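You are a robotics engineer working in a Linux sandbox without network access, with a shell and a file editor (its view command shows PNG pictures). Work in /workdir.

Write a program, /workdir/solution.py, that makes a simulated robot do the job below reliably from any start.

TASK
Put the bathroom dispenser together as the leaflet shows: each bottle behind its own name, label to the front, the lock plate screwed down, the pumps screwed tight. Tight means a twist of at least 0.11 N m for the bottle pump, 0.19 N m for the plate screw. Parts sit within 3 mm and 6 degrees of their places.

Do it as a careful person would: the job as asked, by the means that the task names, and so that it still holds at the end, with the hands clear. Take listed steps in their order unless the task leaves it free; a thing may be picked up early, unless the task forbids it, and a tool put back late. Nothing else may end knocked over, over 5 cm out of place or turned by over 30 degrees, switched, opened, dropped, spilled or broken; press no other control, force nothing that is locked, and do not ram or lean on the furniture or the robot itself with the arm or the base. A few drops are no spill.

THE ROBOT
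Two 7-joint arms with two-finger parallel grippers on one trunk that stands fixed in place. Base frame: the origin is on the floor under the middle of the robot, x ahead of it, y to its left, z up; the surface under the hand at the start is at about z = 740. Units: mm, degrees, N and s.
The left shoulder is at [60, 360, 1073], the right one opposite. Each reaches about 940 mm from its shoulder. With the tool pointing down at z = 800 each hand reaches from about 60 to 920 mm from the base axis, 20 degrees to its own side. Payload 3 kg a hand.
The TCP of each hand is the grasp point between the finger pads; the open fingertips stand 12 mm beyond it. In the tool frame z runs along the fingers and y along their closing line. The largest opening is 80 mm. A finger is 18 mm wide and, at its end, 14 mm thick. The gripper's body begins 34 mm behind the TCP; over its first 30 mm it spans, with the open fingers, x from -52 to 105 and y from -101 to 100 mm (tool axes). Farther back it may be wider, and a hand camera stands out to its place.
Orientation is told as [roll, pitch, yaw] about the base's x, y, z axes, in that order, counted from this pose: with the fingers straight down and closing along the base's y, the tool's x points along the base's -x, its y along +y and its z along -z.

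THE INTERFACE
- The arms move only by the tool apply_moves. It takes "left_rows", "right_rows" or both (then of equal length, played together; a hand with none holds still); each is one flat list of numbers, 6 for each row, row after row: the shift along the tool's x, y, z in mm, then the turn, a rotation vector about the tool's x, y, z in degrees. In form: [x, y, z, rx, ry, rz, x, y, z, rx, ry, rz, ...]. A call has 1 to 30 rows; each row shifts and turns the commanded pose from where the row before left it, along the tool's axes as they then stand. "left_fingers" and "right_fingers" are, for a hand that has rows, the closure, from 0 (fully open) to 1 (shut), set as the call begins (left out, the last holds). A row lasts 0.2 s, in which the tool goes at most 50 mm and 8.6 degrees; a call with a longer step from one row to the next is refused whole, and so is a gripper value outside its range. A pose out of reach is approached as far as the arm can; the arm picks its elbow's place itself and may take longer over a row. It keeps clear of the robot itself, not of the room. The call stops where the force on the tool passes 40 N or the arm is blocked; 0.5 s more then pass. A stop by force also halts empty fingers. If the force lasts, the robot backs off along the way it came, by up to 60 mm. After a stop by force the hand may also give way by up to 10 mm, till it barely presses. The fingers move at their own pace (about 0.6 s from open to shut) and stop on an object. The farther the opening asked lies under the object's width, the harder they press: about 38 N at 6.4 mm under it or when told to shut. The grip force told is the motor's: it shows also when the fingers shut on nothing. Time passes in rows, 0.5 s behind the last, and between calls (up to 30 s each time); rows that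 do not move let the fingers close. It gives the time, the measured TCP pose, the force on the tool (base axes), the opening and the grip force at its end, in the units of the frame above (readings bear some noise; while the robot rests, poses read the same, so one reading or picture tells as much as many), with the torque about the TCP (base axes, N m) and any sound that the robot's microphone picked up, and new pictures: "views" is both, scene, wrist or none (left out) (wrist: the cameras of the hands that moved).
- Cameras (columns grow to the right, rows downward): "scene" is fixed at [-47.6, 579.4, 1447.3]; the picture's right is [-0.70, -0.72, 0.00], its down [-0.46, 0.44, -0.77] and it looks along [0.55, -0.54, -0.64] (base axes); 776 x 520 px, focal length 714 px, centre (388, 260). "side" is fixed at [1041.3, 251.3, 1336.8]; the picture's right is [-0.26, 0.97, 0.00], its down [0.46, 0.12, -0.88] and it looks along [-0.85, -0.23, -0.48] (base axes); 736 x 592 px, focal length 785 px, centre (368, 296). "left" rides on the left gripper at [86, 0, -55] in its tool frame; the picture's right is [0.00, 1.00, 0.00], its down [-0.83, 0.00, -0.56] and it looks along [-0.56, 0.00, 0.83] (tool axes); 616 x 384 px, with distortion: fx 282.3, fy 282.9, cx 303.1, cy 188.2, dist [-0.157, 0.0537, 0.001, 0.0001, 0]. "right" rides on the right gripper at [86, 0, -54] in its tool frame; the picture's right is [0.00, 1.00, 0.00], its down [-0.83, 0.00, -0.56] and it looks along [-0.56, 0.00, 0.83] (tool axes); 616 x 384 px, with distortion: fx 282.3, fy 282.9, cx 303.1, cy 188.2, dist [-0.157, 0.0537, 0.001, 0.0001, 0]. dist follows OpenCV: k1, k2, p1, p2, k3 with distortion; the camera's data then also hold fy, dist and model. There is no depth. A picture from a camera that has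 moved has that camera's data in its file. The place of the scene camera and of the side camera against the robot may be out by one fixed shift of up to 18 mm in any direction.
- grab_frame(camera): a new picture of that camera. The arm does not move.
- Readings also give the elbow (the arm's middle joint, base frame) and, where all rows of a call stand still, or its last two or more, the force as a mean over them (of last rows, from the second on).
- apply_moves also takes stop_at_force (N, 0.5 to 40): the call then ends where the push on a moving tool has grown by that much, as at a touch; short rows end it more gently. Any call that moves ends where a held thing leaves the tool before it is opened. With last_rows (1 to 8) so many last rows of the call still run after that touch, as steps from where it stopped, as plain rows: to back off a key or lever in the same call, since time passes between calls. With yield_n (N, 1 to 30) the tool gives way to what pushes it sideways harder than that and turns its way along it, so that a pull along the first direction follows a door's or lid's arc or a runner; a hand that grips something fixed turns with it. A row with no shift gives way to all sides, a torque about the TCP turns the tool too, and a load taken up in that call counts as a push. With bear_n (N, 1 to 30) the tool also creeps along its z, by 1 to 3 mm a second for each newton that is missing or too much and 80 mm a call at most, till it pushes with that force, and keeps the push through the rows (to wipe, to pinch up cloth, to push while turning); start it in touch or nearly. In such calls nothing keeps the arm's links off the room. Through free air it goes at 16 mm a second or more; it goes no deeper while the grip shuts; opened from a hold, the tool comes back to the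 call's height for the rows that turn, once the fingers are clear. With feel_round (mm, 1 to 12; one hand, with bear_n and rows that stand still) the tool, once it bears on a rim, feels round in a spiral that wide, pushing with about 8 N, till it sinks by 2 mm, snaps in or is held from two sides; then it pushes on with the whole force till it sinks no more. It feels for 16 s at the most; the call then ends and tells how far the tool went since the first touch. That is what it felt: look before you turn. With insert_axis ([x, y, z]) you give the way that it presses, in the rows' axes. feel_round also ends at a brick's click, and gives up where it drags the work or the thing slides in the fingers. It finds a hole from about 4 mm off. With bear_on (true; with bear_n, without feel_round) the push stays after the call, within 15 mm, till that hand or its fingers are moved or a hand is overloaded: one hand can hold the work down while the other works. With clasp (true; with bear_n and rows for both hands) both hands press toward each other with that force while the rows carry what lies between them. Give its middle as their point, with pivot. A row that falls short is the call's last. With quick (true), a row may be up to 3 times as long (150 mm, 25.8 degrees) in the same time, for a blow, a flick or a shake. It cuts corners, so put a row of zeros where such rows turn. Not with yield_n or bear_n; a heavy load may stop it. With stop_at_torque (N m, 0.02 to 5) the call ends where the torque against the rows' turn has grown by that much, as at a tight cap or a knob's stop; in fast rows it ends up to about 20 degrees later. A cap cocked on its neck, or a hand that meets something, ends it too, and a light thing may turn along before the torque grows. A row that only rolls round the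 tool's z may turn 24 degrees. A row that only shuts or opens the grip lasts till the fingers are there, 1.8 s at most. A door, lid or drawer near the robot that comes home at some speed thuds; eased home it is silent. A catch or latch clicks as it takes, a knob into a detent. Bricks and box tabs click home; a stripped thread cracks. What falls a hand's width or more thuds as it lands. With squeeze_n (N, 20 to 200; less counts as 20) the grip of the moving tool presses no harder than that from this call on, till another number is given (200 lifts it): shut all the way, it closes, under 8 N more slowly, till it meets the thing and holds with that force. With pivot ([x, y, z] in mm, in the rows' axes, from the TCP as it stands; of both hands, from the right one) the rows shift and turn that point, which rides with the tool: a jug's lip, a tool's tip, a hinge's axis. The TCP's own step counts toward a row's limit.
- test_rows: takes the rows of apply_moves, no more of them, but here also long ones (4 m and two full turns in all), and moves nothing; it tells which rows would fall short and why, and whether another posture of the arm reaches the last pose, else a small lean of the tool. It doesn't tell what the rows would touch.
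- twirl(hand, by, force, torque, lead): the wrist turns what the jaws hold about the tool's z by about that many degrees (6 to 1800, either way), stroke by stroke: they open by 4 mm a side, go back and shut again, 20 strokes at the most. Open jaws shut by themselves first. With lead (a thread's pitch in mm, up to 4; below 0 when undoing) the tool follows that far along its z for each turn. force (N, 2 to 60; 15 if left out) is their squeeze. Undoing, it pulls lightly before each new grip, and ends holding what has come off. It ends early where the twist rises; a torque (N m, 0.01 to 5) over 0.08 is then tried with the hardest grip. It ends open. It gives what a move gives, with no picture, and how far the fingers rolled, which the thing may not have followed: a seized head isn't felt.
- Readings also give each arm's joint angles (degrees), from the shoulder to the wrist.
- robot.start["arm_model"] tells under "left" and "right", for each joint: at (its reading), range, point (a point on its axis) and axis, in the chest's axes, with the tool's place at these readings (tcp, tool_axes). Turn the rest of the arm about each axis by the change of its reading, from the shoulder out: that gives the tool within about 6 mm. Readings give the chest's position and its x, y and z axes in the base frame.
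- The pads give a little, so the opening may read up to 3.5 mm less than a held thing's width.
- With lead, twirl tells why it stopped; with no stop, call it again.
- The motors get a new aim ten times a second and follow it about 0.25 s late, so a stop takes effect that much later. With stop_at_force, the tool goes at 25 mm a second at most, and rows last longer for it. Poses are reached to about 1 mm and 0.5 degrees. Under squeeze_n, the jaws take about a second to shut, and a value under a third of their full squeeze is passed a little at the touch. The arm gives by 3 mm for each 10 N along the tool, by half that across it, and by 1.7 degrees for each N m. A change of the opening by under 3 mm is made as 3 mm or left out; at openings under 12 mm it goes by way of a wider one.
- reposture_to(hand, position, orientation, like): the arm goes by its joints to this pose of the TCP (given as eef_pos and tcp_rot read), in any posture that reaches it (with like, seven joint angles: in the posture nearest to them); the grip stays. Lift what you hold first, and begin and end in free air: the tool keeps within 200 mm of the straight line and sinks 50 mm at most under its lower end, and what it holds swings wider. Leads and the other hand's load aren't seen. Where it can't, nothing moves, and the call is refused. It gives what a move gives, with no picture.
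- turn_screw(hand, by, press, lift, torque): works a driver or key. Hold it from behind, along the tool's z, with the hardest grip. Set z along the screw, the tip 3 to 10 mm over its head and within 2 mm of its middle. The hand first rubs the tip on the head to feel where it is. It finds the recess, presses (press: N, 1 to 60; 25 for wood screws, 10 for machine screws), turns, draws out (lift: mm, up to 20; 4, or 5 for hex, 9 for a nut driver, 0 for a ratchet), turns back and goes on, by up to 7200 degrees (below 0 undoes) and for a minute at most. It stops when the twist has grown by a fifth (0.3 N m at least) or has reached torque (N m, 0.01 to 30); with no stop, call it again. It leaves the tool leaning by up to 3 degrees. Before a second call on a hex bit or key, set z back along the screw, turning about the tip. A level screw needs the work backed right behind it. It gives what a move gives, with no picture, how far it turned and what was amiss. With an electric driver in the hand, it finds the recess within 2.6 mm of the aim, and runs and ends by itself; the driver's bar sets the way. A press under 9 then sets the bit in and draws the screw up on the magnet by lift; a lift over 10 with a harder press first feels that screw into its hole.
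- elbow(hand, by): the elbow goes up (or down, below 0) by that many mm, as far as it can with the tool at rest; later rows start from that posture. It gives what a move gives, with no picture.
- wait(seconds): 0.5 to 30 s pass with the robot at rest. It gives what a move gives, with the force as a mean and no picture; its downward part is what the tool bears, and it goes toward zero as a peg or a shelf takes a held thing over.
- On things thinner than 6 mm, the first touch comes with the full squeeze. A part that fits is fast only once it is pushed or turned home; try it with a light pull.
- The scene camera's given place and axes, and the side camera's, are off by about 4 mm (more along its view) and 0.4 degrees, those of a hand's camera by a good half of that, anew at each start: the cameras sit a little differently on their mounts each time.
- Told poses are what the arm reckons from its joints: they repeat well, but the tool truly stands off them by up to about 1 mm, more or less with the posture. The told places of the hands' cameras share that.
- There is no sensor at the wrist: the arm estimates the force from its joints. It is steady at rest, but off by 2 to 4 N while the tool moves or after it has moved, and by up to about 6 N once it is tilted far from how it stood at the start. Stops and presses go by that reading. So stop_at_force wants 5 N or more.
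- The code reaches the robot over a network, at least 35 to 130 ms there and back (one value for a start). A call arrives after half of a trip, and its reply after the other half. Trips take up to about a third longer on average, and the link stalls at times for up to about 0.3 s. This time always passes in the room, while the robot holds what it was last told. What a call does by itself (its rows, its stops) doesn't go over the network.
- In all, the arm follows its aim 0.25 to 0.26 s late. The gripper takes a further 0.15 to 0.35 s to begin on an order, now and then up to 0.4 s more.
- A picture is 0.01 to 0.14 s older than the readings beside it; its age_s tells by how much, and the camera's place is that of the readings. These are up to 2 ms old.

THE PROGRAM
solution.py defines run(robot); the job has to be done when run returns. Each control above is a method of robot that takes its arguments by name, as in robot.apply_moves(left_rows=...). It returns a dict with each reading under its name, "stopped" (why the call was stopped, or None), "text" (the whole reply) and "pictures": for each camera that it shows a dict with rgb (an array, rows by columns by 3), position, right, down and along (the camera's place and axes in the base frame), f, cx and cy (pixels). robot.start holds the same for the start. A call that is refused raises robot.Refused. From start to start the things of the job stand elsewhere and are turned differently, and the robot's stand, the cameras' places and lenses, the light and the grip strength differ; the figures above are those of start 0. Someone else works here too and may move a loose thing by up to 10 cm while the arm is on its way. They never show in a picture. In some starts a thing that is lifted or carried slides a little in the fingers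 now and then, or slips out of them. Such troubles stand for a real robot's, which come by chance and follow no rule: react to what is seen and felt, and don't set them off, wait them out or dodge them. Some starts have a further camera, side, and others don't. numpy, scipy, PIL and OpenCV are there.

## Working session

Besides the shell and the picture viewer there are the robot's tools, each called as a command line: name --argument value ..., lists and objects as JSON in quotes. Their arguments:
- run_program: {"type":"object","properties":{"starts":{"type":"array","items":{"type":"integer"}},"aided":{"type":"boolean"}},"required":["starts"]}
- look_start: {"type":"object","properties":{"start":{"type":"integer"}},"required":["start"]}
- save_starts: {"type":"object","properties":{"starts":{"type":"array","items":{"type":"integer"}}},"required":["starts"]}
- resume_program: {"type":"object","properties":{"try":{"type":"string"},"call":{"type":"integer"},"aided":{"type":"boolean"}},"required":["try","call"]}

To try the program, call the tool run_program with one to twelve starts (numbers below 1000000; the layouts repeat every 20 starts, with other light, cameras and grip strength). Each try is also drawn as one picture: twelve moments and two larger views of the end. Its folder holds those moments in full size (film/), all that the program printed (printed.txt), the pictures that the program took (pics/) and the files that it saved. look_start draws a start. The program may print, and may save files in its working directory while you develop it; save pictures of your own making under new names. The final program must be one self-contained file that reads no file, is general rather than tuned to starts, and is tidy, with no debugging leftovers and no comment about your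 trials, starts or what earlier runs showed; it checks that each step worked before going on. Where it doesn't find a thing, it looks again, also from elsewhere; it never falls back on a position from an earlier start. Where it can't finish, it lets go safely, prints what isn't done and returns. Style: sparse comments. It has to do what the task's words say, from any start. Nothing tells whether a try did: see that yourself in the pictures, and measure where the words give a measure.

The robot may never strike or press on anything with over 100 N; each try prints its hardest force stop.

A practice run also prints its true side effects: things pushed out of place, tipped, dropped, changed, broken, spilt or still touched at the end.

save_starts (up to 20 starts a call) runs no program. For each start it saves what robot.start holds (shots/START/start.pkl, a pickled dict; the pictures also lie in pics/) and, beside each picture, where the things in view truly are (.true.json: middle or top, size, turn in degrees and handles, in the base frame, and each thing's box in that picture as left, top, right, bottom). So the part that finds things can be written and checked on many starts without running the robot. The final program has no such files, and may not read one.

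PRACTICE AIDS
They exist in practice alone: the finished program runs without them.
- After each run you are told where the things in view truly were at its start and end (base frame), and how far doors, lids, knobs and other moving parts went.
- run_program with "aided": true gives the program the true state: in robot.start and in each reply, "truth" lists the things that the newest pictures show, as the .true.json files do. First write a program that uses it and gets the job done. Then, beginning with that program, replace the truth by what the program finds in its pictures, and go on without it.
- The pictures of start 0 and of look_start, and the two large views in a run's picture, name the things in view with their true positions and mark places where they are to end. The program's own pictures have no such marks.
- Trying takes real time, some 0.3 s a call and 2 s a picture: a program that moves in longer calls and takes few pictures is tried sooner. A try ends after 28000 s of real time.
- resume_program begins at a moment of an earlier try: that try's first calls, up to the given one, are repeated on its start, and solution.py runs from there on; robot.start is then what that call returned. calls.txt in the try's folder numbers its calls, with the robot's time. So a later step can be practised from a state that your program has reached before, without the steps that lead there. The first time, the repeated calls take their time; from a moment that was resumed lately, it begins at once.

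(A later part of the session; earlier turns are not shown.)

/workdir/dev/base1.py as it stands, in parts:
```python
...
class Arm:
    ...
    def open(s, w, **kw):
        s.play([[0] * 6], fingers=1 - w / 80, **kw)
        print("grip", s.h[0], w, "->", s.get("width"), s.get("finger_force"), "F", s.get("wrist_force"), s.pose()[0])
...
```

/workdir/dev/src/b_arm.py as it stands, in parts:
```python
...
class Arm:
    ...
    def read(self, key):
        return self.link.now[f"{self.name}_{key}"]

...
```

```bash
cd /workdir; cat dev/src/e_hands.py
```

```text
# ---------------------------------------------------------------- hands in the scene

PARKED, APART = 540.0, 270.0
ACROSS = PARKED - APART
SHUT = 0.8


@lru_cache(None)
def leaning(lean, half):
    return spin(Y * (90 + lean)) @ spin(Z * half)


class Scene:
    """The things on the board, as last seen."""

    def __init__(self):
        self.floor = TABLE_HEIGHT + BOARD_THICKNESS
        self.board = Thing(BOARD, upright((470, 0, self.floor)), "board", False)
        self.things = []
        self.fixtures = self.add(FIXTURES, "stands", self.board)
        self.leaflet = self.add(LEAFLET, "leaflet", self.board)

    def add(self, model, name, carrier=None):
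        self.things.append(Thing(model, upright((0, 0, 0)), name, False, carrier))
        return self.things[-1]

    def resting(self, *but):
        return [thing for thing in self.things if thing.found and not thing.held and thing not in but]

    @property
    def ceiling(self):
        tops = [thing.corners[:, 2].max() for thing in self.resting(self.leaflet)]
        return max([self.floor + POCKET_FLOOR + BOTTLE_HEIGHT, *tops]) + 22

    def on_board(self, points, margin=0.0):
        return np.all(np.abs(carry(inverse(self.board.pose), points)[:, :2]) < BOARD_HALF + margin, axis=1)

    def over_ground(self, points):
        """How far the lowest point is above the board, or above the table beside it."""
        return (points[:, 2] - self.floor + BOARD_THICKNESS * ~self.on_board(points, 8)).min()

    def obstacles(self, *but):
        return Obstacles(self.resting(*but))

    def way_down(self, model, tool, obstacles):
        """The least gap round a hand on its way down to a pose."""
        gap = Obstacles.FAR * (self.over_ground(carry(tool, model.corners)) > 0)
        for height in (4, 15, 35, 70):
            if gap > 2:
                gap = min(gap, obstacles.clearance(model, drawn(tool, height)))
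        return gap

    def across(self, thing, side):
        """The grasps at one station of a fallen thing."""
        roll = thing.roll
        if thing.model in BOTTLES.values():
            roll -= wrap(roll, 90)
        rolled = spin(Z * roll)
        for lean, half in itertools.product(side.leans, (0, 180)):
            R = rolled @ leaning(lean, half)
            p = Z * side.station - R[:, 2] * side.back
            p += thing.R[2] * max(0, 0.6 - self.over_ground(carry(compose(thing.pose, (p, R)), FINGER_ENDS)))
            yield Grasp((p, R), side.opening, side.width, abs(lean) / 40, True)

    def grasps(self, thing):
        if thing.tipped:
            return [grasp for side in thing.model.sides for grasp in self.across(thing, side)]
        return thing.model.grasps

    def snatches(self, thing):
        """Grasps that start beside or askew of a hemmed-in thing, which the fingers then drag into line."""
        obstacles, cloud, grasps = self.obstacles(thing), carry(thing.pose, thing.model.cloud), []
        aside, ends = unit(np.cross(Z, thing.R[:, 2])), thing.model.corners[:, 2]
        for station, skew, offset in itertools.product(np.arange(ends.min(), ends.max() + 2, 6), range(-40, 41, 10), range(-30, 31, 10)):
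            pivot, ghosts = thing.at(0, 0, station), []
            for share in (0.5, 1):
                S = spin(Z * skew * share)
                ghosts.append(Thing(thing.model, (pivot + share * offset * aside + S @ (thing.p - pivot), S @ thing.R)))
            if all(obstacles.clearance(thing.model, raised(ghost.pose, 5)) > 0 for ghost in ghosts) or not (skew or offset):
                for grasp in self.across(ghosts[1], Side(station, 0, 0, (0, 20, -20, 40, -40), 4)):
                    tool = compose(ghosts[1].pose, grasp.pose)
                    local = carry(inverse(tool), cloud)
                    opening = 10 * int(np.abs(local[np.abs(local[:, 0]) < 14, 1]).max(initial=0) / 5 + 2)
                    cost = grasp.cost + abs(skew) / 40 + abs(offset) / 40 + (station > ends.max() - 20) + (station < ends.min() + 5)
                    if opening <= 80:
                        grasps.append(grasp._replace(opening=opening, cost=cost, start=compose(inverse(thing.pose), tool)))
        return grasps

    def centred(self, thing, grasp, obstacles):
        """A snatch, begun a little to one side where the hand has more room."""
        (p, R), model, itself = grip_on(thing, grasp), gripper(grasp.opening), Obstacles([thing])
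        nudges = sorted(itertools.product((-4, -2, 0, 2, 4), repeat=3), key=norm)
        tool = max(((p + (x, y, 0), spin(Z * 1.2 * yaw) @ R) for x, y, yaw in nudges),
                   key=lambda tool: min(10, self.way_down(model, tool, obstacles), 3 * itself.clearance(model, tool)))
        return grasp._replace(start=compose(inverse(thing.pose), tool))

    def refit(self, thing, views, reaches=NEAR):
        """Fits a thing in the ways that it can have moved where it is, with no more play than it needs."""
        if thing.model is SCREW and not thing.carrier:
            return fit_area(thing, views, self.resting(thing))
        tries, frame = [(thing.pose, FLAT if thing.fallen else thing.model.standing)], LEVEL
        if thing.held:
            plays = thing.model.in_hand if views[0].lens is thing.carrier.lens else [IN_OTHER_HAND]
            tries = [(thing.pose, play) for play in plays] + [(raised(thing.pose, -slide), plays[-1]) for slide in (6, 12)]
            frame = thing.carrier.pose[1] @ spin(Y * heading(thing.local[1][::-2, 2]))
        best = -np.inf, None
        for start, play in tries:
            if best[0] < SURE_MATCH:
                thing.pose = start
                match = fit(thing, views, self.resting(), play, frame, reaches)
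                best = (match, thing.pose) if match > best[0] + 0.1 else best
        thing.pose = best[1]
        for thing.pose in thing.doubles if 0.35 < best[0] < 0.92 else ():
            match = fit(thing, views, self.resting(), FLAT, LEVEL, reaches)
            best = (match, thing.pose) if match > best[0] + 0.06 else best
        thing.match, thing.pose = best
        return thing.match

    def shows(self, thing, views):
        """Whether the views show a thing about where it should be. If so, its pose is refined."""
        if thing.held and not thing.model.in_hand:
            return True
        before = thing.pose
        near = self.refit(thing, views), thing.pose
        if thing.match < SURE_MATCH:
            thing.pose = before
            if self.refit(thing, views, WIDE) < near[0] + 0.1 * (near[0] > GOOD_MATCH):
                thing.match, thing.pose = near
        if thing.match <= GOOD_MATCH:
            thing.pose = before
        return thing.match > GOOD_MATCH


class Obstacles:
    FAR = 30.0

    def __init__(self, things):
        self.cloud = np.vstack([np.zeros((0, 3))] + [carry(thing.pose, thing.model.cloud) for thing in things])

    def distance(self, point):
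        return np.linalg.norm(self.cloud - point, axis=1).min(initial=np.inf)

    def clearance(self, model, pose):
        """The gap round a model at a pose."""
        local, gap = carry(inverse(pose), self.cloud), self.FAR
        local = local[np.all((local > model.corners.min(0) - gap) & (local < model.corners.max(0) + gap), axis=1)]
        for solid in model.solids:
            near = np.all((local > solid.corners.min(0) - gap) & (local < solid.corners.max(0) + gap), axis=1)
            gap = solid.distance(local[near]).min(initial=gap)
            if gap < 0:
                break
        return gap


def grip_on(thing, grasp):
    """The tool's pose as the fingers begin to shut."""
    return compose(thing.pose, grasp.start or grasp.pose)


class Hand(Arm):
    """An arm with its camera and its load, which keeps clear of the scene."""

    def __init__(self, link, name, scene):
        super().__init__(link, name)
        self.scene, self.other = scene, None
        self.lens = Lens(link.now["pictures"][name], self.pose)
        self.load, self.grasp, self.misses = None, None, []

    @property
    def body(self):
        return Thing(gripper(round(self.width)), self.pose)

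    def parts(self, tool):
        """The hand and its load with the tool at a pose."""
        load = [Thing(self.load.model, compose(tool, self.load.local))] if self.load else []
        return [Thing(gripper(round(self.width)), tool), *load]

    def height(self, tool):
        """How far hand and load are above the board."""
        return min(part.corners[:, 2].min() for part in self.parts(tool)) - self.scene.floor

    def above(self, pose, extra=0.0):
        """The pose, raised till hand and load are over everything on the board."""
        return raised(pose, max(0, self.scene.ceiling + extra - self.scene.floor - self.height(pose)))

    def from_other(self, pose):
        """How far the wrist is from the other arm's shoulder."""
        return norm((backed(pose, WRIST_BACK)[0] - self.other.shoulder)[:2])

    def leeway(self, goals):
        """The least room, up to what is enough, that the joints and the other arm leave on the way through these poses."""
        way = self.way(goals, 40, 20)
        return min(6, self.room(way).min(), min(map(self.from_other, way)) / 5 - 50)

    def reach(self, pose, opening=None):
        """Up, across and down to a pose. The hand turns where the arm has room for it, and rises near the leaflet."""
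        if -self.side * pose[0][1] > ACROSS:
            self.other.park(pose[0][1])
        leaflet, start, goal = Obstacles([self.scene.leaflet] * self.scene.leaflet.found), self.above(self.aim), self.above(pose)
        bend = max([], [(start[0], goal[1])], [(goal[0], start[1])], key=lambda bend: self.leeway([start, *bend, goal]))
        for extra in range(0, 161, 20):
            goals = [self.above(end, extra) for end in (start, *bend, goal)]
            parts = [part for tool in self.way(goals, 40, 20) for part in self.parts(tool)]
            if all(part.corners[:, 2].min() > self.scene.ceiling - 8 and leaflet.clearance(part.model, part.pose) > 8
                   for part in parts):
                break
        goals = goals[norm(goals[0][0] - self.aim[0]) < 2:] + [pose] * (norm(goals[-1][0] - pose[0]) > 0.1)
        if opening is not None and abs(opening - self.width) > 3:
            self.go(*goals[:1])
            self.go(*goals[1:] or goals, opening=opening)
        else:
            self.go(*goals)
        self.raise_elbow()
        self.feel_load()

    def is_clear(self, start, goal, obstacles):
        """Whether hand and load pass from one pose to the other with room to spare."""
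        way = self.way([start, goal], 20, 12)[::-1]
        if not all(self.height(tool) > 10 and self.from_other(tool) > 235
                   and all(obstacles.clearance(part.model, part.pose) > 11 for part in self.parts(tool)) for tool in way):
            return False
        _, room, knuckles = self.postures(way)
        return room.min() > 3 and min(map(obstacles.distance, knuckles)) > WRIST_RADIUS

    def low_ways(self, pose):
        """Ways to a pose that begin low down and rise on the way; first those from which the load would fall least."""
        scene, ends = self.scene, (self.aim, pose)
        heights, top = [self.height(end) for end in ends], scene.ceiling - scene.floor
        corners = np.vstack([ring(pose[0], radius, 12) for radius in (70, 120, 180)])
        corners = [self.aim[0], pose[0], *corners[scene.on_board(corners, -50)]]
        ways = []
        for low, corner, turned in itertools.product((14, 30, 48, 66, 95, 125), corners, (0, 1)):
            for high in {max(top, heights[1]), max(low, heights[1], top * (heights[1] > 100))}:
                stops = (self.aim[0], 0, max(low, heights[0])), (corner, turned, low), (corner, 1, high), (pose[0], 1, high)
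                way = [(at_height(p, ends[end][0][2] + level - heights[end]), ends[end][1]) for p, end, level in stops]
                levels = [heights[0], *(level for _, _, level in stops), heights[1]]
                lengths = [norm(b[0] - a[0]) for a, b in itertools.pairwise([self.aim, *way, pose])]
                ways.append((np.convolve(levels, (1, 1), "valid") @ lengths + 60 * sum(lengths), way))
        return [way for _, way in sorted(ways, key=lambda entry: entry[0])]

    def bring(self, pose):
        """Like `reach`, but round things rather than over them."""
        if -self.side * pose[0][1] > ACROSS:
            self.other.park(pose[0][1])
        obstacles, known = self.scene.obstacles(), {}

        def clear(start, goal):
            key = np.round(np.vstack([*start, *goal]), 2).tobytes()
            if key not in known:
                known[key] = self.is_clear(start, goal, obstacles)
            return known[key]

        for way in self.low_ways(pose) if self.height(self.aim) < 130 else ():
            if clear(way[0], way[0]) and all(clear(*leg) for leg in itertools.pairwise(way)):
                self.go(*way, pose, step=22.0)
                return self.feel_load()
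        self.reach(pose)

    def parking(self, y=0.0):
        """A pose that leaves room for the other hand, where it is and at this y. A load stays over the board."""
        if not self.load:
            out = max(ACROSS, self.side * y, self.side * self.other.aim[0][1]) + APART
            return vec(400, self.side * out, 1090), pointing(0)
        spot = np.maximum(self.scene.board.at(-30, self.side * 250, 0), (420, -np.inf, 0))
        turns = [spin(Z * yaw) @ self.aim[1] for yaw in sorted(range(-180, 180, 30), key=abs)]
        poses = [self.above((spot, R)) for R in turns if self.side * R[1, 2] < 0.2]
        return poses[np.argmax(self.room(poses) > 8)]

    def park(self, y=0.0):
        pose = self.parking(y)
        if norm(pose[0] - self.aim[0]) > 15:
            self.reach(pose, None if self.load else 80)

    def ease(self, poses, grasps, obstacles):
        """What it costs to come down to each pose, open for its grasp; infinite where that can't be done."""
        costs, fair = np.full(len(poses), np.inf), {}
        for i, ((p, R), grasp) in enumerate(zip(poses, grasps)):
            across, wrist = -self.side * p[1], p - WRIST_BACK * R[:, 2]
            from_own = min(norm((point - self.shoulder)[:2]) for point in (p, wrist))
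            missed = sum(norm(p - miss[0]) < 20 and norm(R - miss[1]) < 0.6 for miss in self.misses)
            if (across < ACROSS + 110 * (not self.other.load) and self.from_other((p, R)) > 235
                    and from_own > 265 and R[2, 2] < 0.3 and R[2, 0] > -0.9 and missed < 2):
                gap = self.scene.way_down(gripper(grasp.opening), (p, R), obstacles)
                if gap > 2:
                    fair[i] = (ramp(across, 0, ACROSS) + 1.5 * (across > ACROSS) + 3 * ramp(-from_own, -310, -265)
                               + 4 * ramp(-gap, -10, -2) + 2 * missed)
        if fair:
            ends, top = [poses[i] for i in fair], self.scene.ceiling + 110
            joints, rooms, knuckles = self.postures(ends + [(at_height(p, max(p[2] + 30, top)), R) for p, R in ends])
            for i, q, room, knuckle in zip(fair, joints, rooms.reshape(2, -1).min(0), knuckles):
                gap = obstacles.distance(knuckle) - WRIST_RADIUS
                if room > 3 and gap > 0:
                    costs[i] = fair[i] + 1.5 * ramp(-room, -18, -3) + 4 * ramp(-gap, -25, 0) + 1.5 * ramp(-q[5], -25, -5)
        return costs

    # looking

    def in_the_way(self, tool):
        moving = {self.other.body: self.other.pose}
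        if self.other.load:
            moving[self.other.load] = self.other.load.pose
        if self.load:
            moving[self.load] = compose(tool, self.load.local)
        return moving

    def view(self):
        self.play([STILL], views="wrist")
        return View(self.link.now["pictures"][self.name], self.lens, self.pose, self.width, self.in_the_way(self.pose))

    def view_from(self, pose):
        """A view from a pose, or from as near to it as the arm reaches."""
        inward = unit(at_height(self.shoulder, pose[0][2]) - pose[0])
        poses = [(pose[0] + inward * distance, pose[1]) for distance in range(0, 241, 20)]
        self.reach(poses[np.argmax(self.room(poses) > 8)])
        return self.view()

    def viewpoint(self, at, distance, yaw, pitch=0.0, aside=0.0):
        R = pointing(yaw, pitch)
        ray = R @ spin(Y * -25) @ spin(X * aside) @ Z
        p = at - ray * distance - R @ self.lens.mount[0]
        return p + ray * (self.above((p, R))[0][2] - p[2]) / ray[2], R

    def look_at(self, points, subject=None, unlike=(), facing=None, distances=(200, 290), pitches=(0, 18, -14)):
        """A view of the points, from the nearest place that shows most of them from a new side."""
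        centre, others = points.mean(0), self.scene.resting()
        leans = [(0, 0), (0, 30), (0, -30)] if self.load else [(pitch, 0) for pitch in pitches]
        poses = [self.viewpoint(centre, distance, yaw, *lean)
                 for distance in distances for yaw in range(0, 360, 30) for lean in leans]
        leaflet = Obstacles([self.scene.leaflet] * self.scene.leaflet.found)
        here, wrist = self.aim[0], self.read("joint angles")[6]
        options = []
        for pose, room in zip(poses, self.room(poses)):
            if room > 8 and self.side * pose[0][1] > -ACROSS and norm((pose[0] - self.other.aim[0])[:2]) > 240:
                sight = Sight(self.lens, pose, self.width, self.in_the_way(pose))
                side = unit(sight.eye[0] - centre)
                cost = norm(pose[0] - here) / 3000 + abs(self.wrist_angle(*pose) - wrist) / 2000
                cost += norm(sight.eye[0] - centre) / 1000 + ramp(-room, -28, -8) / 4
                cost += max([ramp(side @ unit(view.eye[0] - centre), 0.7, 1) / 2 for view in unlike], default=0)
                behind = points + (points - sight.eye[0]) * (points[:, 2:] - self.scene.floor) / (sight.eye[0] - points)[:, 2:]
                cost += 0.3 * np.mean(~self.scene.on_board(behind))
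                cost += 0 if facing is None else ramp(-side @ facing, -0.55, -0.2)
                options.append((cost, sight))
        best, chosen = np.inf, None
        for cost, sight in sorted(options, key=lambda option: option[0]):
            if cost < best and all(leaflet.clearance(part.model, part.pose) > 20 for part in self.parts(sight.hand.pose)):
                cost += 1 - sight.sees(points, others, subject).mean()
                if cost < best:
                    best, chosen = cost, sight.hand.pose
        if chosen is None:
            raise Trouble(f"the {self.name} hand can't look there")
        self.reach(chosen)
        return self.view()

    def check(self, thing, view=None):
        """Refines a thing's pose from where the hand is. A doubt that another look has cleared is not raised twice."""
        view, (p, R), match = view or self.view(), thing.pose, thing.match
        in_view = view.sees(thing.marks, self.scene.resting(), thing).mean() > 0.3
        if in_view and not (self.scene.shows(thing, [view]) and (thing.held or norm(thing.p - p) < 25)):
            thing.match, thing.pose = match, (p, R)
            if thing.doubted is None or norm(thing.doubted - thing.local[0]) > 3:
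                thing.doubted = thing.local[0]
                thing.phantoms += [thing.middle] * (thing.carrier is None)
                raise Trouble(f"the {thing.name} is not where it was")
        if not thing.held and thing.match < min(SURE_MATCH, match - 0.2) and norm(thing.p - p) < 5:
            thing.match, thing.pose = match, (p, R)
        if R[:, 2] @ thing.R[:, 2] < 0:
            raise Trouble(f"the {thing.name} lies the other way round")

    # handling

    @property
    def load_slid(self):
        return abs(self.width - self.grasp.width) > 3 or self.width < SHUT

    def feel_load(self):
        if self.load and self.load_slid:
            raise Trouble(f"the {self.load.name} slipped in the fingers")

    def span(self, local):
        """How wide the load is between the pads, at this pose in the tool's frame."""
        x, y, z = carry(local, self.load.model.cloud).T
        between = y[(np.abs(x) < 9.5) & (z > -8) & (z < FINGERTIP)]
        return np.ptp(between) if len(between) else 0.0

    def find_load(self):
        """Finds the load again where it has slid in the fingers. If they now hold another part of it, the grasp is rough."""
        thing, views, slid = self.load, [self.view()], self.load_slid
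        if not slid and self.scene.shows(thing, views):
            return
        (p, R), down, step = thing.local, self.pose[1].T @ -Z, min(6, np.ptp(thing.model.corners[:, 2]) / 8)
        slides = [n * step for n in range(-1, 11) if abs(self.span((p + n * step * down, R)) - self.width - 1) < 4]
        likeliest = np.median(slides) if slid and slides else 0
        best = GOOD_MATCH, (p + likeliest * down, R)
        for x, slide, tilt in itertools.product((0, -1, 1), slides[:5] or [0], (0, -8, 8, -16, 16, -26, 26)):
            thing.local = spin(Y * tilt) @ (p + slide * down) + step * x * X, spin(Y * tilt) @ R
            match = fit(thing, views, self.scene.resting(), SLID, self.pose[1])
            match -= 0.03 * norm([x, (slide - likeliest) / step, tilt / 10])
            best = (match, thing.local) if match > best[0] else best
        thing.local, thing.doubted = best[1], None
        rough = self.grasp.rough or slid and thing.model is not DRIVER
        self.grasp = self.grasp._replace(pose=inverse(thing.local), width=self.width, rough=rough)

    def is_caught(self):
        """Whether a light pull shows that the load hangs in a thread."""
        thing, start = self.load, self.aim
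        if (thing.model not in (SCREW, PUMP) or thing.p[2] < self.scene.floor + POST_HEIGHT
                or self.scene.obstacles().clearance(thing.model, thing.pose) > 5):
            return False
        self.play([STILL] * 3)
        before = self.read("wrist_force")[2]
        self.play(self.rows([raised(start, 6)], 3.0) + [STILL] * 3)
        caught = self.read("wrist_force")[2] < np.clip(before, -1, 2) - 5
        if caught:
            self.play(self.rows([start], 3.0))
        return caught

    def unthread(self):
        """Turns the load back till it is free. Returns whether it is."""
        for _ in range(4):
            if not self.is_caught():
                return True
            p, R = self.load.pose
            self.play(self.rows([self.holding_at((p, spin(Z * 35) @ R))], 10.0))
        return False

    def retreat(self):
        """Leaves whatever it was at, into free air, in the usual posture."""
        self.play([STILL] * 3)
        if self.load and (self.grip(0) < SHUT or not self.unthread()):
            self.load.found = False
            self.leave(None)
        if not self.load:
            self.grip(min(80, self.width + 18))
            meeting = self.other.load and norm(self.other.pose[0] - self.pose[0]) < 220
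            self.play(self.rows([backed(self.aim, 100 if meeting else 20)], 8.0))
        self.play(self.rows([self.above(self.aim, 30)], 15.0))
        with suppress(Trouble):
            if self.strained and not self.load:
                self.strained = False
                self.unwind(*self.parking())
            elif abs(self.read("joint angles")[2] - self.seed(*self.aim)[2]) > 60:
                self.unwind(*self.above(self.aim, 100))
        if not self.load:
            self.grip(80)

    def close_on(self, thing, grasp):
        off = self.pose[1].T @ (grip_on(thing, grasp)[0] - self.pose[0])
        width = self.grip(0, thing.model.squeeze)
        if not (3 < width < grasp.opening - 5 if grasp.start else grasp.width - 4.5 < width < grasp.width + 2):
            self.grip(grasp.opening)
            thing.found = thing.held or thing.model is not SCREW
            raise Trouble(f"the {thing.name} was not gripped well")
        p, R = inverse(grasp.pose)
        thing.carrier, thing.local = self, (p + off * (1, 0, 1), R)
        self.load, self.grasp = thing, grasp._replace(width=width)

    def pick(self, thing, grasp):
        def over():
            return drawn(grip_on(thing, grasp), drop)

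        drop = thing.corners[:, 2].max() + 24 - grip_on(thing, grasp)[0][2]
        self.misses.append(grip_on(thing, grasp))
        self.reach(self.above(over()), grasp.opening)
        self.check(thing)
        self.go(over())
        self.check(thing)
        self.settle(over())
        if self.sink(grip_on(thing, grasp)) and self.pose[0][2] > grip_on(thing, grasp)[0][2] + 1.5:
            raise Trouble(f"the fingers met something on their way to the {thing.name}")
        self.close_on(thing, grasp)
        self.misses.pop()
        if not self.unthread():
            raise Trouble(f"the {thing.name} hangs in its thread")
        self.shift(Z * 14, step=7.0)
        self.feel_load()

    def push(self, thing, start, way):
        """Pushes a thing along with the shut fingers."""
        over = drawn(start, thing.corners[:, 2].max() + 25 - start[0][2])
        self.misses.append(start)
        self.other.park()
        self.reach(self.above(over), 0)
        self.check(thing)
        self.go(over)
        self.settle(over)
        if self.sink(raised(start, 6)) or self.sink(start, 6, 1.5) and self.pose[0][2] > start[0][2] + 3:
            raise Trouble(f"the fingers met something on their way to the {thing.name}")
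        level = max(start[0][2], self.pose[0][2] + 0.4)
        self.sink((at_height(start[0] + way + 4 * unit(way), level), start[1]), 15)
        thing.pose = thing.p + at_height(self.pose[0] - start[0], 0) - 4 * unit(way), thing.R
        self.go((self.aim[0] - 3 * unit(way), start[1]), drawn(self.aim, 20), step=8.0)
        self.go(self.above(self.aim))

    def holding_at(self, pose):
        """The tool's pose that puts the load at this pose."""
        return compose(pose, inverse(self.load.local))

    def easiest(self, seats):
        """The seat that the load is most easily put on."""
        poses = [raised(self.holding_at(seat.pose), 4 * self.grasp.rough) for seat in seats]
        costs = self.ease(poses, [self.grasp] * len(poses), self.scene.obstacles())
        if not np.isfinite(costs.min()):
            raise Trouble(f"the {self.name} hand can't put the {self.load.name} in its place")
        return seats[np.argmin(costs + [norm(rotvec_of(R.T @ self.aim[1])) / 1000 for _, R in poses])]

    def hover(self, seat, height):
        """Brings the load over a seat, looking at the load and at what it is to go on."""
        self.other.park()
        self.bring(raised(self.holding_at(seat.pose), height + 10))
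        for _ in range(2):
            view = self.view()
            self.check(self.load, view)
            if seat.carrier in self.scene.things and not self.scene.shows(seat.carrier, [view]):
                self.check(seat.carrier.carrier or seat.carrier, view)
            self.settle(raised(self.holding_at(seat.pose), height), self.load.local[0])

    def lower(self, pose, force=8.0):
        """Lowers the load till it rests. Returns how far it stays above the pose."""
        tool = self.holding_at(pose)
        if self.aim[0][2] < tool[0][2] + 16 or not self.sink(raised(tool, 4), force):
            self.sink(raised(tool, -9), force, 1.5)
        self.feel_load()
        return self.load.p[2] - pose[0][2]

    def lower_in(self, pose, slack=2.0, depth=5.0):
        """Lowers the load into its place, feeling round for the opening where it stands on a rim."""
        gap, before = self.lower(pose), np.inf
        while slack < gap < before - 2:
            self.play([STILL] * 2, bear_n=6, feel_round=4, insert_axis=(self.aim[1].T @ -Z).tolist())
            before, gap = gap, self.lower((at_height(self.load.p, pose[0][2]), self.load.R))
        if not -depth < gap <= slack:
            raise Trouble(f"the {self.load.name} does not come to rest in its place")

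    def leave(self, onto):
        self.load.pass_to(onto)
        self.load = None

    def withdraw(self, opening):
        self.grip(opening)
        self.go(backed(self.aim, 20), step=8.0)
        self.go(self.above(self.aim))

    def put_in(self, seat, height, slack=2.0):
        self.hover(seat, height)
        self.lower_in(seat.pose, slack)
        self.leave(seat.carrier)
        self.withdraw(self.grasp.opening)
```

```bash
cd /workdir; cat dev/mock.py; cat dev/src/f_finder.py
```

```text
# dry run without physics or pictures: checks reach and clearance of the planned moves
exec(open('/workdir/dev/lab.py').read())
import json, traceback
CENTRES={0:(428,50),1:(428,-100),2:(378,-100),3:(378,-50),4:(378,0),5:(478,0),6:(478,50),7:(428,-100),8:(478,-50),9:(528,-100),10:(428,-50),11:(478,-100),12:(428,-100),13:(478,-100),14:(478,-150),15:(478,0),16:(478,-50),17:(578,0),18:(528,-150),19:(528,-150)}
def log(*a):
    if os.environ.get("L") and "low way" in a[0]: print(CUR["step"],*[np.round(x) if not isinstance(x,str) else "" for x in a])
def st(*a): pass
def checkpoint(*a): pass
def vs_truth(t): return ''
NOTES=[]; CUR=dict(step='')
class Mock:
    class Refused(Exception): pass
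    def __init__(s,n):
        s.start=pickle.load(open(f'/workdir/shots/{n}/start.pkl','rb')); s.now=dict(s.start); s.job=None; s.width={}; s.strokes=0; s.seen={}
    def note(s,key,value):
        key=(CUR['step'],key)
        if value<s.seen.get(key,(1e9,))[0]: s.seen[key]=(value,)
    def reposture_to(s,hand,position,orientation,like):
        s.now.update({hand+'_eef_pos':position,hand+'_tcp_rot':orientation,hand+'_joint angles':like,'stopped':None}); return dict(s.now)
    def twirl(s,hand,by,force,lead):
        p=s.now[hand+'_eef_pos']; s.now[hand+'_eef_pos']=[p[0],p[1],p[2]-lead*by/360]; return dict(s.now)
    def apply_moves(s,**a):
        h=s.job.left if 'left_rows' in a else s.job.right; n=h.name; rows=np.reshape(a[n+'_rows'],(-1,6)); p,R=h.pose; pivot=vec(*a.get('pivot',(0,0,0)))
        q=np.array([s.now[n+'_joint angles']]); text=''
        if n+'_fingers' in a: s.now[n+'_width']=80*(1-a[n+'_fingers']) if a[n+'_fingers']<1 else s.width.get(n,0)
        obs=[(t,Obstacles([t])) for t in s.job.scene.resting()]
        other=Obstacles([h.other.body])
        for r in rows:
            if not r.any(): continue
            if norm(r[:3])>50 or (norm(r[3:])>8.6 and (norm(r[3:5])>0 or abs(r[5])>24)): raise s.Refused('row too long %s'%r)
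            T=R@spin(r[3:]); p,R=p+R@(r[:3]+pivot)-T@pivot,T
            seed=np.array([h.seed(p,R)]); seed[0,6]=h.wrist_angle(p,R,q[0,6])
            Q,room,elb=h.chain.solve(np.array([p,p]),np.array([R,R]),np.vstack([seed,q]),15)
            k=0 if room[0]>5 and abs(Q[0]-q[0]).max()<40 else 1 if room[1]>=0 else 0
            q=Q[k:k+1]
            if 'bear_n' in a and 'pivot' not in a: p=p-Z*r[5]/120
            if room.max()<2:
                s.note(n+' reach',room.max())
                if os.environ.get('V'): print(CUR['step'],n,p,R[:,2],swing_twist(R)[1],q[0].round())
            for part in h.parts((p,R)):
                for t,o in obs:
                    if t.name=='floor' or norm(t.middle-part.p)<420:
                        g=o.clearance(part.model,part.pose) if part.model is not (h.load and h.load.model) or 'stop_at_force' not in a else 9
                        if g<-2 and t.name=='screw' and os.environ.get('V'): print(CUR['step'],n,p,R[:,2],h.width,t.p,g,[f.name for f in traceback.extract_stack()][-7:-3])
                        if g<0 and t is not CUR.get('target'): s.note('%s %s hits %s'%(n,'load' if h.load and part.model is h.load.model else 'hand',t.name),g)
            g=other.clearance(gripper(round(h.width)),(p,R))
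            if g<25: s.note('hands near',g)
        stopped=None
        if 'stop_at_torque' in a: s.strokes+=1; stopped='torque' if s.strokes%2==0 and 'pivot' in a else None
        s.now.update({n+'_eef_pos':p.tolist(),n+'_tcp_rot':Rotation.from_matrix(R@DOWN).as_euler('xyz',degrees=True).tolist(),n+'_joint angles':q[0].tolist(),'stopped':stopped,'text':text,n+'_torque':[0,0,0.5*('bear_n' in a)],n+'_elbow':[0,0,2000]})
        return dict(s.now)
Hand.view=lambda self: Sight(self.lens,self.pose,self.width,self.in_the_way(self.pose))
def _refit(self,t,v,*a): t.match=1; return 1
Scene.refit=_refit
centre_of=lambda m,g,v,*n: g
Finder.faces=lambda self,b,v:{0:1}
def fit(t,*a,**k): t.match=1; return 1
shank_offset=lambda *a:0
def _rn(self,pump):
    hand,views=self.looker(pump.p),[]
    for _ in range(2): views.append(hand.look_at(ring(pump.at(0, 0, 25), 28), pump, views, distances=(180,), pitches=(12, 5)))
    if not pump.fallen: pump.pose=(pump.p,spin(Z*0))
    return 20
Finder.read_nozzle=_rn
Job.gauge_bit=lambda *a:None
def _rd(self,y,rest): screw=self.screw_in[y]; hand=self.looker(screw.p); hand.reach((screw.p+Z*30,pointing(self.stroke_start(hand,screw))),20); screw.pose=upright(self.plate.at(0,y,9)); self.proud[screw]=rest
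Job.run_down=_rd
_close=Hand.close_on
def _c(self,t,g): self.link.robot.width[self.name]=g.width or 6; return _close(self,t,g)
Hand.close_on=_c
_lower=Hand.lower
def _l(self,pose,*a):
    self.sink(self.holding_at(pose)); return 0.0
Hand.lower=_l
for name in 'seat_bottle take_plate lay_plate start_screw take_driver return_driver tighten_screw set_pump tighten_pump hand_over'.split():
    def w(f,name=name):
        def g(self,*a):
            old=CUR['step']; CUR['step']=name
            r=f(self,*a); CUR['step']=old; return r
        return g
    if hasattr(Job,name): setattr(Job,name,w(getattr(Job,name)))
_take=Mover.take
def _t(self,t,plan):
    CUR['target']=t
    if plan: NOTES.append('%s:%s%.1f'%(t.name[:6],plan.hand.name[0],plan.cost))
    return _take(self,t,plan)
Mover.take=_t
def setup(n,rng):
    m=Mock(n); job=Job(Link(m)); m.job=job; B=vec(*CENTRES[n],750); T={}
    for f in glob.glob(f'/workdir/shots/{n}/pics/*.true.json'):
        J=json.load(open(f))
        for t in (J if isinstance(J,list) else J['things']): T[t['name'],tuple(t['centre'])]=t
    def survey():
        for h in job.hands: h.park()
        job.board.pose=upright(B); job.holder.pose=upright(B+(85,0,0)); job.plate.pose=upright(B+(-20,0,12)); job.driver.pose=(B+(-100,42,16.8),spin(Z*-90)@spin(Y*92.8))
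        for b,at,y in zip(job.bottles,((-75,300),(70,290),(-10,205)),POCKETS):
            t=[t for (k,_),t in T.items() if k.startswith(b.name[:5]) and 'bottle' in k]
            b.pose=upright(at_height(t[0]['centre'],750) if t else B+(*at,0),(t[0]['yaw']+90 if t and not os.environ.get('RND') else rng.uniform(0,360))); job.pocket[b]=y; job.labelled.add(b)
        ly=[t for (k,_),t in T.items() if 'screw' in k and 'driver' not in k and t['tilt']>30]
        for s,at in zip(job.screws,SCREW_HOLES): s.pose=upright(B+(*at,20)); s.pass_to(job.board)
        for s,t in zip(job.screws[::-1],ly): s.carrier=None; s.pose=(at_height(t['centre'],755.2),spin(Z*rng.uniform(0,360))@spin(Y*78))
        for s,at in zip(job.pumps,STANDS): s.pose=upright(B+(*at,113)); s.pass_to(job.board)
        for t in job.scene.things+[job.board]: t.found=True
    job.survey=survey
    return m,job
if __name__=='__main__':
  for n in map(int,sys.argv[1:]):
    m,job=setup(n,np.random.default_rng(n+int(os.environ.get('RND',0)))); NOTES.clear(); t0=time.time()
    try: job.assemble()
    except Exception as e: print('   EXC',traceback.format_exc()[-400:] if not isinstance(e,Trouble) else e)
    print('L%d %s %.0fs'%(n,CENTRES[n],time.time()-t0),' '.join(NOTES))
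    print('    ','; '.join('%s: %s %.0f'%(*k,v[0]) for k,v in m.seen.items()),flush=True)


# ---------------------------------------------------------------- finding things

class Finder:
    """Knows the parts of the job, and finds them with the hands' cameras."""

    def __init__(self, link):
        self.scene = scene = Scene()
        self.hands = self.right, self.left = Hand(link, "right", scene), Hand(link, "left", scene)
        self.left.other, self.right.other = self.right, self.left
        self.board = scene.board
        self.holder, self.plate = scene.add(HOLDER, "holder"), scene.add(PLATE, "lock plate")
        self.driver = scene.add(DRIVER, "screwdriver")
        self.bottles = [scene.add(model, f"{name} bottle") for name, model in BOTTLES.items()]
        self.screws = [scene.add(SCREW, "screw") for _ in POSTS]
        self.pumps = [scene.add(PUMP, "pump") for _ in POCKETS]
        self.pocket, self.labelled = {}, set()

    def survey(self):
        for hand in self.hands:
            hand.park()
        overviews = self.find_board()
        self.place_leaflet(overviews)
        for hand, zones in ((self.right, [(-220, self.pumps)]),
                            (self.left, [(230, self.bottles), (70, [self.driver, *self.screws])])):
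            overviews += self.calibrate(hand)
            self.place_leaflet(overviews)
            views = []
            for y, things in zones:
                centre = self.board.at(0, y, 0)
                views += self.scan(hand, centre)
                for thing in things:
                    thing.pose = upright(centre)
                    self.spot(thing, views, centre, (160, 190))
            for bottle in self.bottles:
                if bottle.found and not bottle.lies and self.scene.refit(bottle, views) > GOOD_MATCH:
                    self.judge_label(bottle, views)
        self.read_tags()

    def overview(self, hand, at):
        hand.other.park()
        return hand.view_from(hand.viewpoint(at, 470, 0, 22))

    def find_board(self):
        for hand, y in ((self.right, -80), (self.left, 120), (self.right, -250), (self.left, -40)):
            centre = vec(480, y, self.scene.floor)
            views = [self.overview(hand, centre)]
            if self.spot(self.board, views, centre, (220, 260)):
                self.scene.fixtures.found = True
                if all(self.spot(thing, views, self.board.p, (150, 340)) for thing in (self.holder, self.plate)):
                    return views
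        raise Trouble("the board with the holder and the plate was not found")

    def place_leaflet(self, views):
        """It stands behind the board, more or less to one side."""
        leaflet, stance = self.scene.leaflet, Stance(self.board.R, 0, (0,))
        _, leaflet.pose = search(LEAFLET, [stance], views, self.board.p, (0, 120), self.scene.resting(leaflet))[0][0]
        leaflet.found = True

    def calibrate(self, hand):
        """Corrects the camera's mount from views of the plate from opposite sides, and returns them."""
        for _ in range(3):
            views = [self.overview(hand, self.plate.p)]
            if self.scene.refit(self.plate, views) < GOOD_MATCH / 2:
                self.spot(self.plate, views, self.board.p, (150, 340))
            views += [hand.view_from(hand.viewpoint(self.plate.at(20, 0, 10), 240, yaw)) for yaw in (0, -170 * hand.side)]
            height = self.plate.p[2]
            if fit(self.plate, views, self.scene.resting(), FLAT + vec(0, 0, 5, 0, 0, 0), LEVEL,
                   (8, 6, 4, 3, 2, 2, 2), hand.lens) > GOOD_MATCH:
                rise = (self.plate.p[2] - height) * (1 if hand is self.right else 0.5)
                self.plate.pose = at_height(self.plate.p, height), self.plate.R
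                self.scene.floor += rise
                for thing in (self.board, *self.scene.things):
                    if not thing.carrier:
                        thing.pose = thing.p + Z * rise, thing.R
                for thing in (self.board, self.holder):
                    self.scene.refit(thing, views)
                return views
            hand.lens.error = np.zeros(6)
        raise Trouble(f"the {hand.name} camera did not show the plate clearly")

    def read_tags(self):
        """Gives each bottle the pocket whose name tag has its colour."""
        tags = {y: carry(self.holder.pose, NAME_TAG + (-0.5, y, 0)) for y in POCKETS}
        hand = self.looker(self.holder.p)
        views = [hand.look_at(np.vstack(list(tags.values())), self.holder, facing=-self.holder.R[:, 0])]
        share = {(bottle, y): share_of(bottle.model.solids[0].colour, tags[y], views).mean()
                 for bottle in self.bottles for y in POCKETS}
        order = max(itertools.permutations(POCKETS), key=lambda ys: sum(share[pair] for pair in zip(self.bottles, ys)))
        self.pocket = dict(zip(self.bottles, order))

    def looker(self, point):
        """The hand that is to look at a point. The other one makes room."""
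        def effort(hand):
            busy = hand.load and hand.side * (point - self.board.p)[1] < 170
            return norm(point - hand.shoulder) + 350 * bool(busy) + 0.2 * norm(point - hand.aim[0])

        hand = min(self.hands, key=effort)
        hand.other.park()
        return hand

    def scan(self, hand, centre):
        area = centre + lattice(np.linspace(-120, 120, 5), np.linspace(-100, 100, 5), 15)
        views = []
        for _ in range(3):
            views.append(hand.look_at(area, unlike=views, distances=(280, 330)))
        return views

    def seats(self, thing):
        """The places made for a thing."""
        if thing in self.pumps:
            seats = [self.board.seat(*at, STAND_HEIGHT + PUMP_STANDING) for at in STANDS]
            return seats + [bottle.seat(0, 0, BOTTLE_HEIGHT + PUMP_LOOSE) for bottle in self.bottles
                            if bottle.carrier is self.holder]
        if thing in self.screws:
            seats = [self.board.seat(*at, BLOCK_HEIGHT + SCREW_HEAD) for at in SCREW_HOLES]
            return seats + [self.plate.seat(0, y, PLATE_THICKNESS + SCREW_LOOSE) for y in POSTS if self.plate.carrier is self.holder]
        if thing in self.bottles:
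            return [self.holder.seat(0, y, POCKET_FLOOR) for y in POCKETS]
        return [self.holder.seat(0, 0, POST_HEIGHT)] if thing is self.plate else []

    def is_free(self, place, thing):
        """Whether no other thing of this kind is at the place."""
        kind = next((kind for kind in (self.bottles, self.screws, self.pumps) if thing in kind), ())
        return not any(other in kind and norm(other.p - place.p) < 9 for other in self.scene.resting(thing))

    def can_rest(self, thing, others):
        """Whether a loose thing's pose is borne by something, and not inside anything."""
        above = self.scene.over_ground(thing.corners)
        borne = above < 5 or Obstacles(others).clearance(thing.model, thing.pose) < 5
        return borne and above > -14 and not any(other.contains(thing.marks, 3) for other in others)

    def spot(self, thing, views, centre, half=(220, 140), tumbled=False):
        """Searches the views for a thing: in its seats, on the board, perhaps askew. Returns whether it shows."""
        best = GOOD_MATCH, thing.carrier, thing.local
        thing.found = False
        self.labelled.discard(thing)
        others = [other for other in self.scene.resting() if not other.rides_on(thing)]
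        look = partial(search, thing.model, views=views, centre=at_height(centre, self.scene.floor), half=half, others=others)

        def guesses():
            seats = [seat for seat in self.seats(thing) if np.all(np.abs(seat.p - centre)[:2] < half)]
            yield [(seat.carrier, seat.pose) for seat in seats if self.is_free(seat, thing)], False
            if thing in self.screws and self.plate.carrier is self.holder:
                tilt, height, _ = SCREW.stances[1]
                places = carry(self.plate.pose, lattice((-13, 0, 13), np.linspace(-128, 128, 17), PLATE_THICKNESS + height))
                yield [(None, (place - tilt @ SCREW.middle * (1, 1, 0), tilt)) for place in places], False
            for rank in zip(*look(thing.model.stances)):
                yield [(None, pose) for _, pose in rank], False
            if tumbled and thing.model not in (HOLDER, SCREW):
                ranked = sorted(itertools.chain(*look(thing.model.tumbles, fineness=30)), key=lambda entry: -entry[0])
                yield [(None, pose) for _, pose in ranked[:24]], True

        for poses, askew in guesses():
            for thing.carrier, pose in poses:
                thing.pose = pose
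                if askew:
                    match = fit(thing, views, others, ASKEW, reaches=WIDE) - 0.1
                else:
                    match = self.scene.refit(thing, views)
                match -= 0.2 * thing.suspect
                if match > best[0] and self.is_free(thing, thing) and (
                        norm(thing.p - pose[0]) < 12 if thing.carrier else self.can_rest(thing, others)):
                    best = match, thing.carrier, thing.local
            if best[0] > SURE_MATCH:
                break
        thing.match, thing.carrier, thing.local = best
        thing.found = thing.match > GOOD_MATCH
        return thing.found

    def confirm(self, thing):
        """Looks at a thing where it should be. Returns whether it is there."""
        hand, views = self.looker(thing.p), []
        for _ in range(2):
            views.append(hand.look_at(thing.marks, thing, views))
            if self.scene.shows(thing, views[-1:]) and thing.match > GOOD_MATCH + 0.2 * thing.suspect:
                return True
        return False

    def find(self, thing):
        if not (thing.held or thing.found and self.confirm(thing) or self.look_for(thing)):
            thing.found = False
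            raise Trouble(f"the {thing.name} was not found")
        if thing in self.pumps and thing.fallen and not thing.held:
            self.read_nozzle(thing)

    def look_for(self, thing):
        thing.found = False
        zones = sorted((self.board.at(0, y, 0) for y in (-220, 0, 220)), key=lambda zone: norm(zone - thing.p))
        return any(self.spot(thing, self.scan(self.looker(centre), centre), centre, tumbled=True) and self.confirm(thing)
                   for centre in [at_height(thing.middle, self.scene.floor), *zones])

    def read_nozzle(self, pump):
        """Finds where a pump's nozzle points. Returns how far that is turned from where it was thought to."""
        hand, views, before = self.looker(pump.p), [], pump.R
        for pitches in [(0, -14)] * 3 if pump.fallen else [(12, 5)] * 2:
            views.append(hand.look_at(ring(pump.at(0, 0, 25), 28), pump, views, distances=(180,), pitches=pitches))
        if not self.scene.shows(pump, views):
            raise Trouble("the pump is not where it was")
        nozzles = [Thing(NOZZLE, (pump.p, pump.R @ spin(Z * turn))) for turn in range(0, 360, 4)]
        nozzles = [nozzle for nozzle in nozzles if self.scene.over_ground(nozzle.corners) > -2] or nozzles[:1]
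        for nozzle in nozzles:
            fit(nozzle, views, self.scene.resting(pump) * pump.fallen, vec(0, 0, 0, 0, 0, 2), pump.R, (2, 2))
        pump.pose = max(nozzles, key=lambda nozzle: nozzle.match).pose
        return heading(before.T @ pump.R[:, 0])

    def faces(self, bottle, views):
        """For each side of a bottle that the views show, how much print it bears."""
        found = {}
        for yaw, view in itertools.product(SIDES, views):
            pose = compose(bottle.pose, upright((0, 0, 0), yaw))
            points = carry(pose, LABEL)
            few = points[::4, ::4].reshape(-1, 3)
            facing = unit(few.mean(0) - view.eye[0]) @ pose[1][:, 0]
            if facing > 0.3 and view.sees(few, self.scene.resting(), bottle).mean() > 0.9:
                found[yaw] = max(found.get(yaw, 0), lettering(view, points))
        return found

    def judge_label(self, bottle, views):
        """Turns a bottle's frame so that the label is on its -x side, if the views tell. Returns the unseen sides."""
        faces = self.faces(bottle, views)
        unseen = [yaw for yaw in SIDES if yaw not in faces]
        printed = max(faces.values(), default=0) > PRINTED
        if printed or len(unseen) <= 1:
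            yaw = max(faces, key=faces.get) if printed or not unseen else unseen[0]
            bottle.pose = compose(bottle.pose, upright((0, 0, 0), yaw))
            self.labelled.add(bottle)
        return unseen

    def look_at_side(self, bottle, yaw):
        pose = compose(bottle.pose, upright((0, 0, 0), yaw))
        points = carry(pose, LABEL[::6, ::6].reshape(-1, 3))
        return self.looker(bottle.p).look_at(points, bottle, facing=-pose[1][:, 0])

    def read_label(self, bottle):
        views, unseen = [], SIDES
        for yaw in sorted(SIDES, key=lambda yaw: abs(wrap(bottle.yaw + yaw - 180))):
            if bottle not in self.labelled and yaw in unseen:
                views.append(self.look_at_side(bottle, yaw))
                unseen = self.judge_label(bottle, views)
        if bottle not in self.labelled:
            bottle.pose = compose(bottle.pose, upright((0, 0, 0), unseen[0]))
            self.labelled.add(bottle)
```

```bash
cd /workdir; python3 - <<'E'
exec(open('/workdir/dev/ed.py').read())
s=open('dev/mock.py').read()
s=s.replace("Job.gauge_bit=lambda *a:None","Job.gauge_bit=lambda *a:None\ndef _lf(self,t): t.found=True; return True\nFinder.look_for=_lf")
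open('dev/mock.py','w').write(s)
E
cat dev/lab.py | head -20; dev/mk.sh dev/src/dbg.py dev/e14.py; mkdir -p mc; 
(OMP_NUM_THREADS=1 nohup sh -c 'for k in driver bottle; do python3 dev/mc.py $k 40 0 -v > mc/$k.txt 2>&1; done' >/dev/null 2>&1 &) ; (OMP_NUM_THREADS=1 nohup sh -c 'for k in pump plate; do python3 dev/mc.py $k 40 0 -v > mc/$k.txt 2>&1; done' >/dev/null 2>&1 &); sleep 45; cat mc/*.txt
```

```text
# offline bench: loads the sources and the views and fits that a dev run saved
import os; os.environ['OMP_NUM_THREADS']='1'; os.environ['OPENBLAS_NUM_THREADS']='1'
import glob, pickle, sys, time
import numpy as np
np.set_printoptions(suppress=True, precision=2, linewidth=220)
SRC = sorted(glob.glob('/workdir/dev/src/[a-z]_*.py'))
exec(compile(''.join(open(f).read() for f in SRC), 'src', 'exec'), globals())
def model_of(name):
    if name.endswith(' bottle'): return BOTTLES[name[:-7]]
    return {'board': BOARD, 'stands': FIXTURES, 'leaflet': LEAFLET, 'holder': HOLDER, 'lock plate': PLATE, 'screwdriver': DRIVER, 'screw': SCREW, 'pump': PUMP, 'post': POST_TOP, 'neck': MOUTH, 'screw hole': HOLE}[name]
def rundir(r): return sorted(glob.glob(f'/workdir/runs/{r}*'))[-1] if '_' in str(r) else sorted(glob.glob(f'/workdir/runs/*_start{r}'))[-1]
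def fits(run):
    out = []
    with open(rundir(run) + '/fits.pkl', 'rb') as f:
        while True:
            try: out.append(pickle.load(f))
            except EOFError: return out
def load(run, n, error=None, subject=None):
    d = pickle.load(open(f'{rundir(run)}/v{n:03d}.pkl', 'rb')); pic = dict(d['pic'], rgb=cv2.imread(f'{rundir(run)}/v{n:03d}.png')[:, :, ::-1].copy())
    lens = Lens(pic, d['tool']); lens.mount, lens.wood, lens.error = d['mount'], d['wood'], d['error'] if error is None else error
2750 solution.py
0 L17 [-63. -71.] yaw -97  2s  
1 L9  [-23. 275.] yaw -11  2s  
2 L16 [-54.  16.] yaw -12  2s  
0 L17 [  47. -211.] yaw -142 sh st 36s  left load hits lock plate -4; left load hits shower gel bottle -4
```

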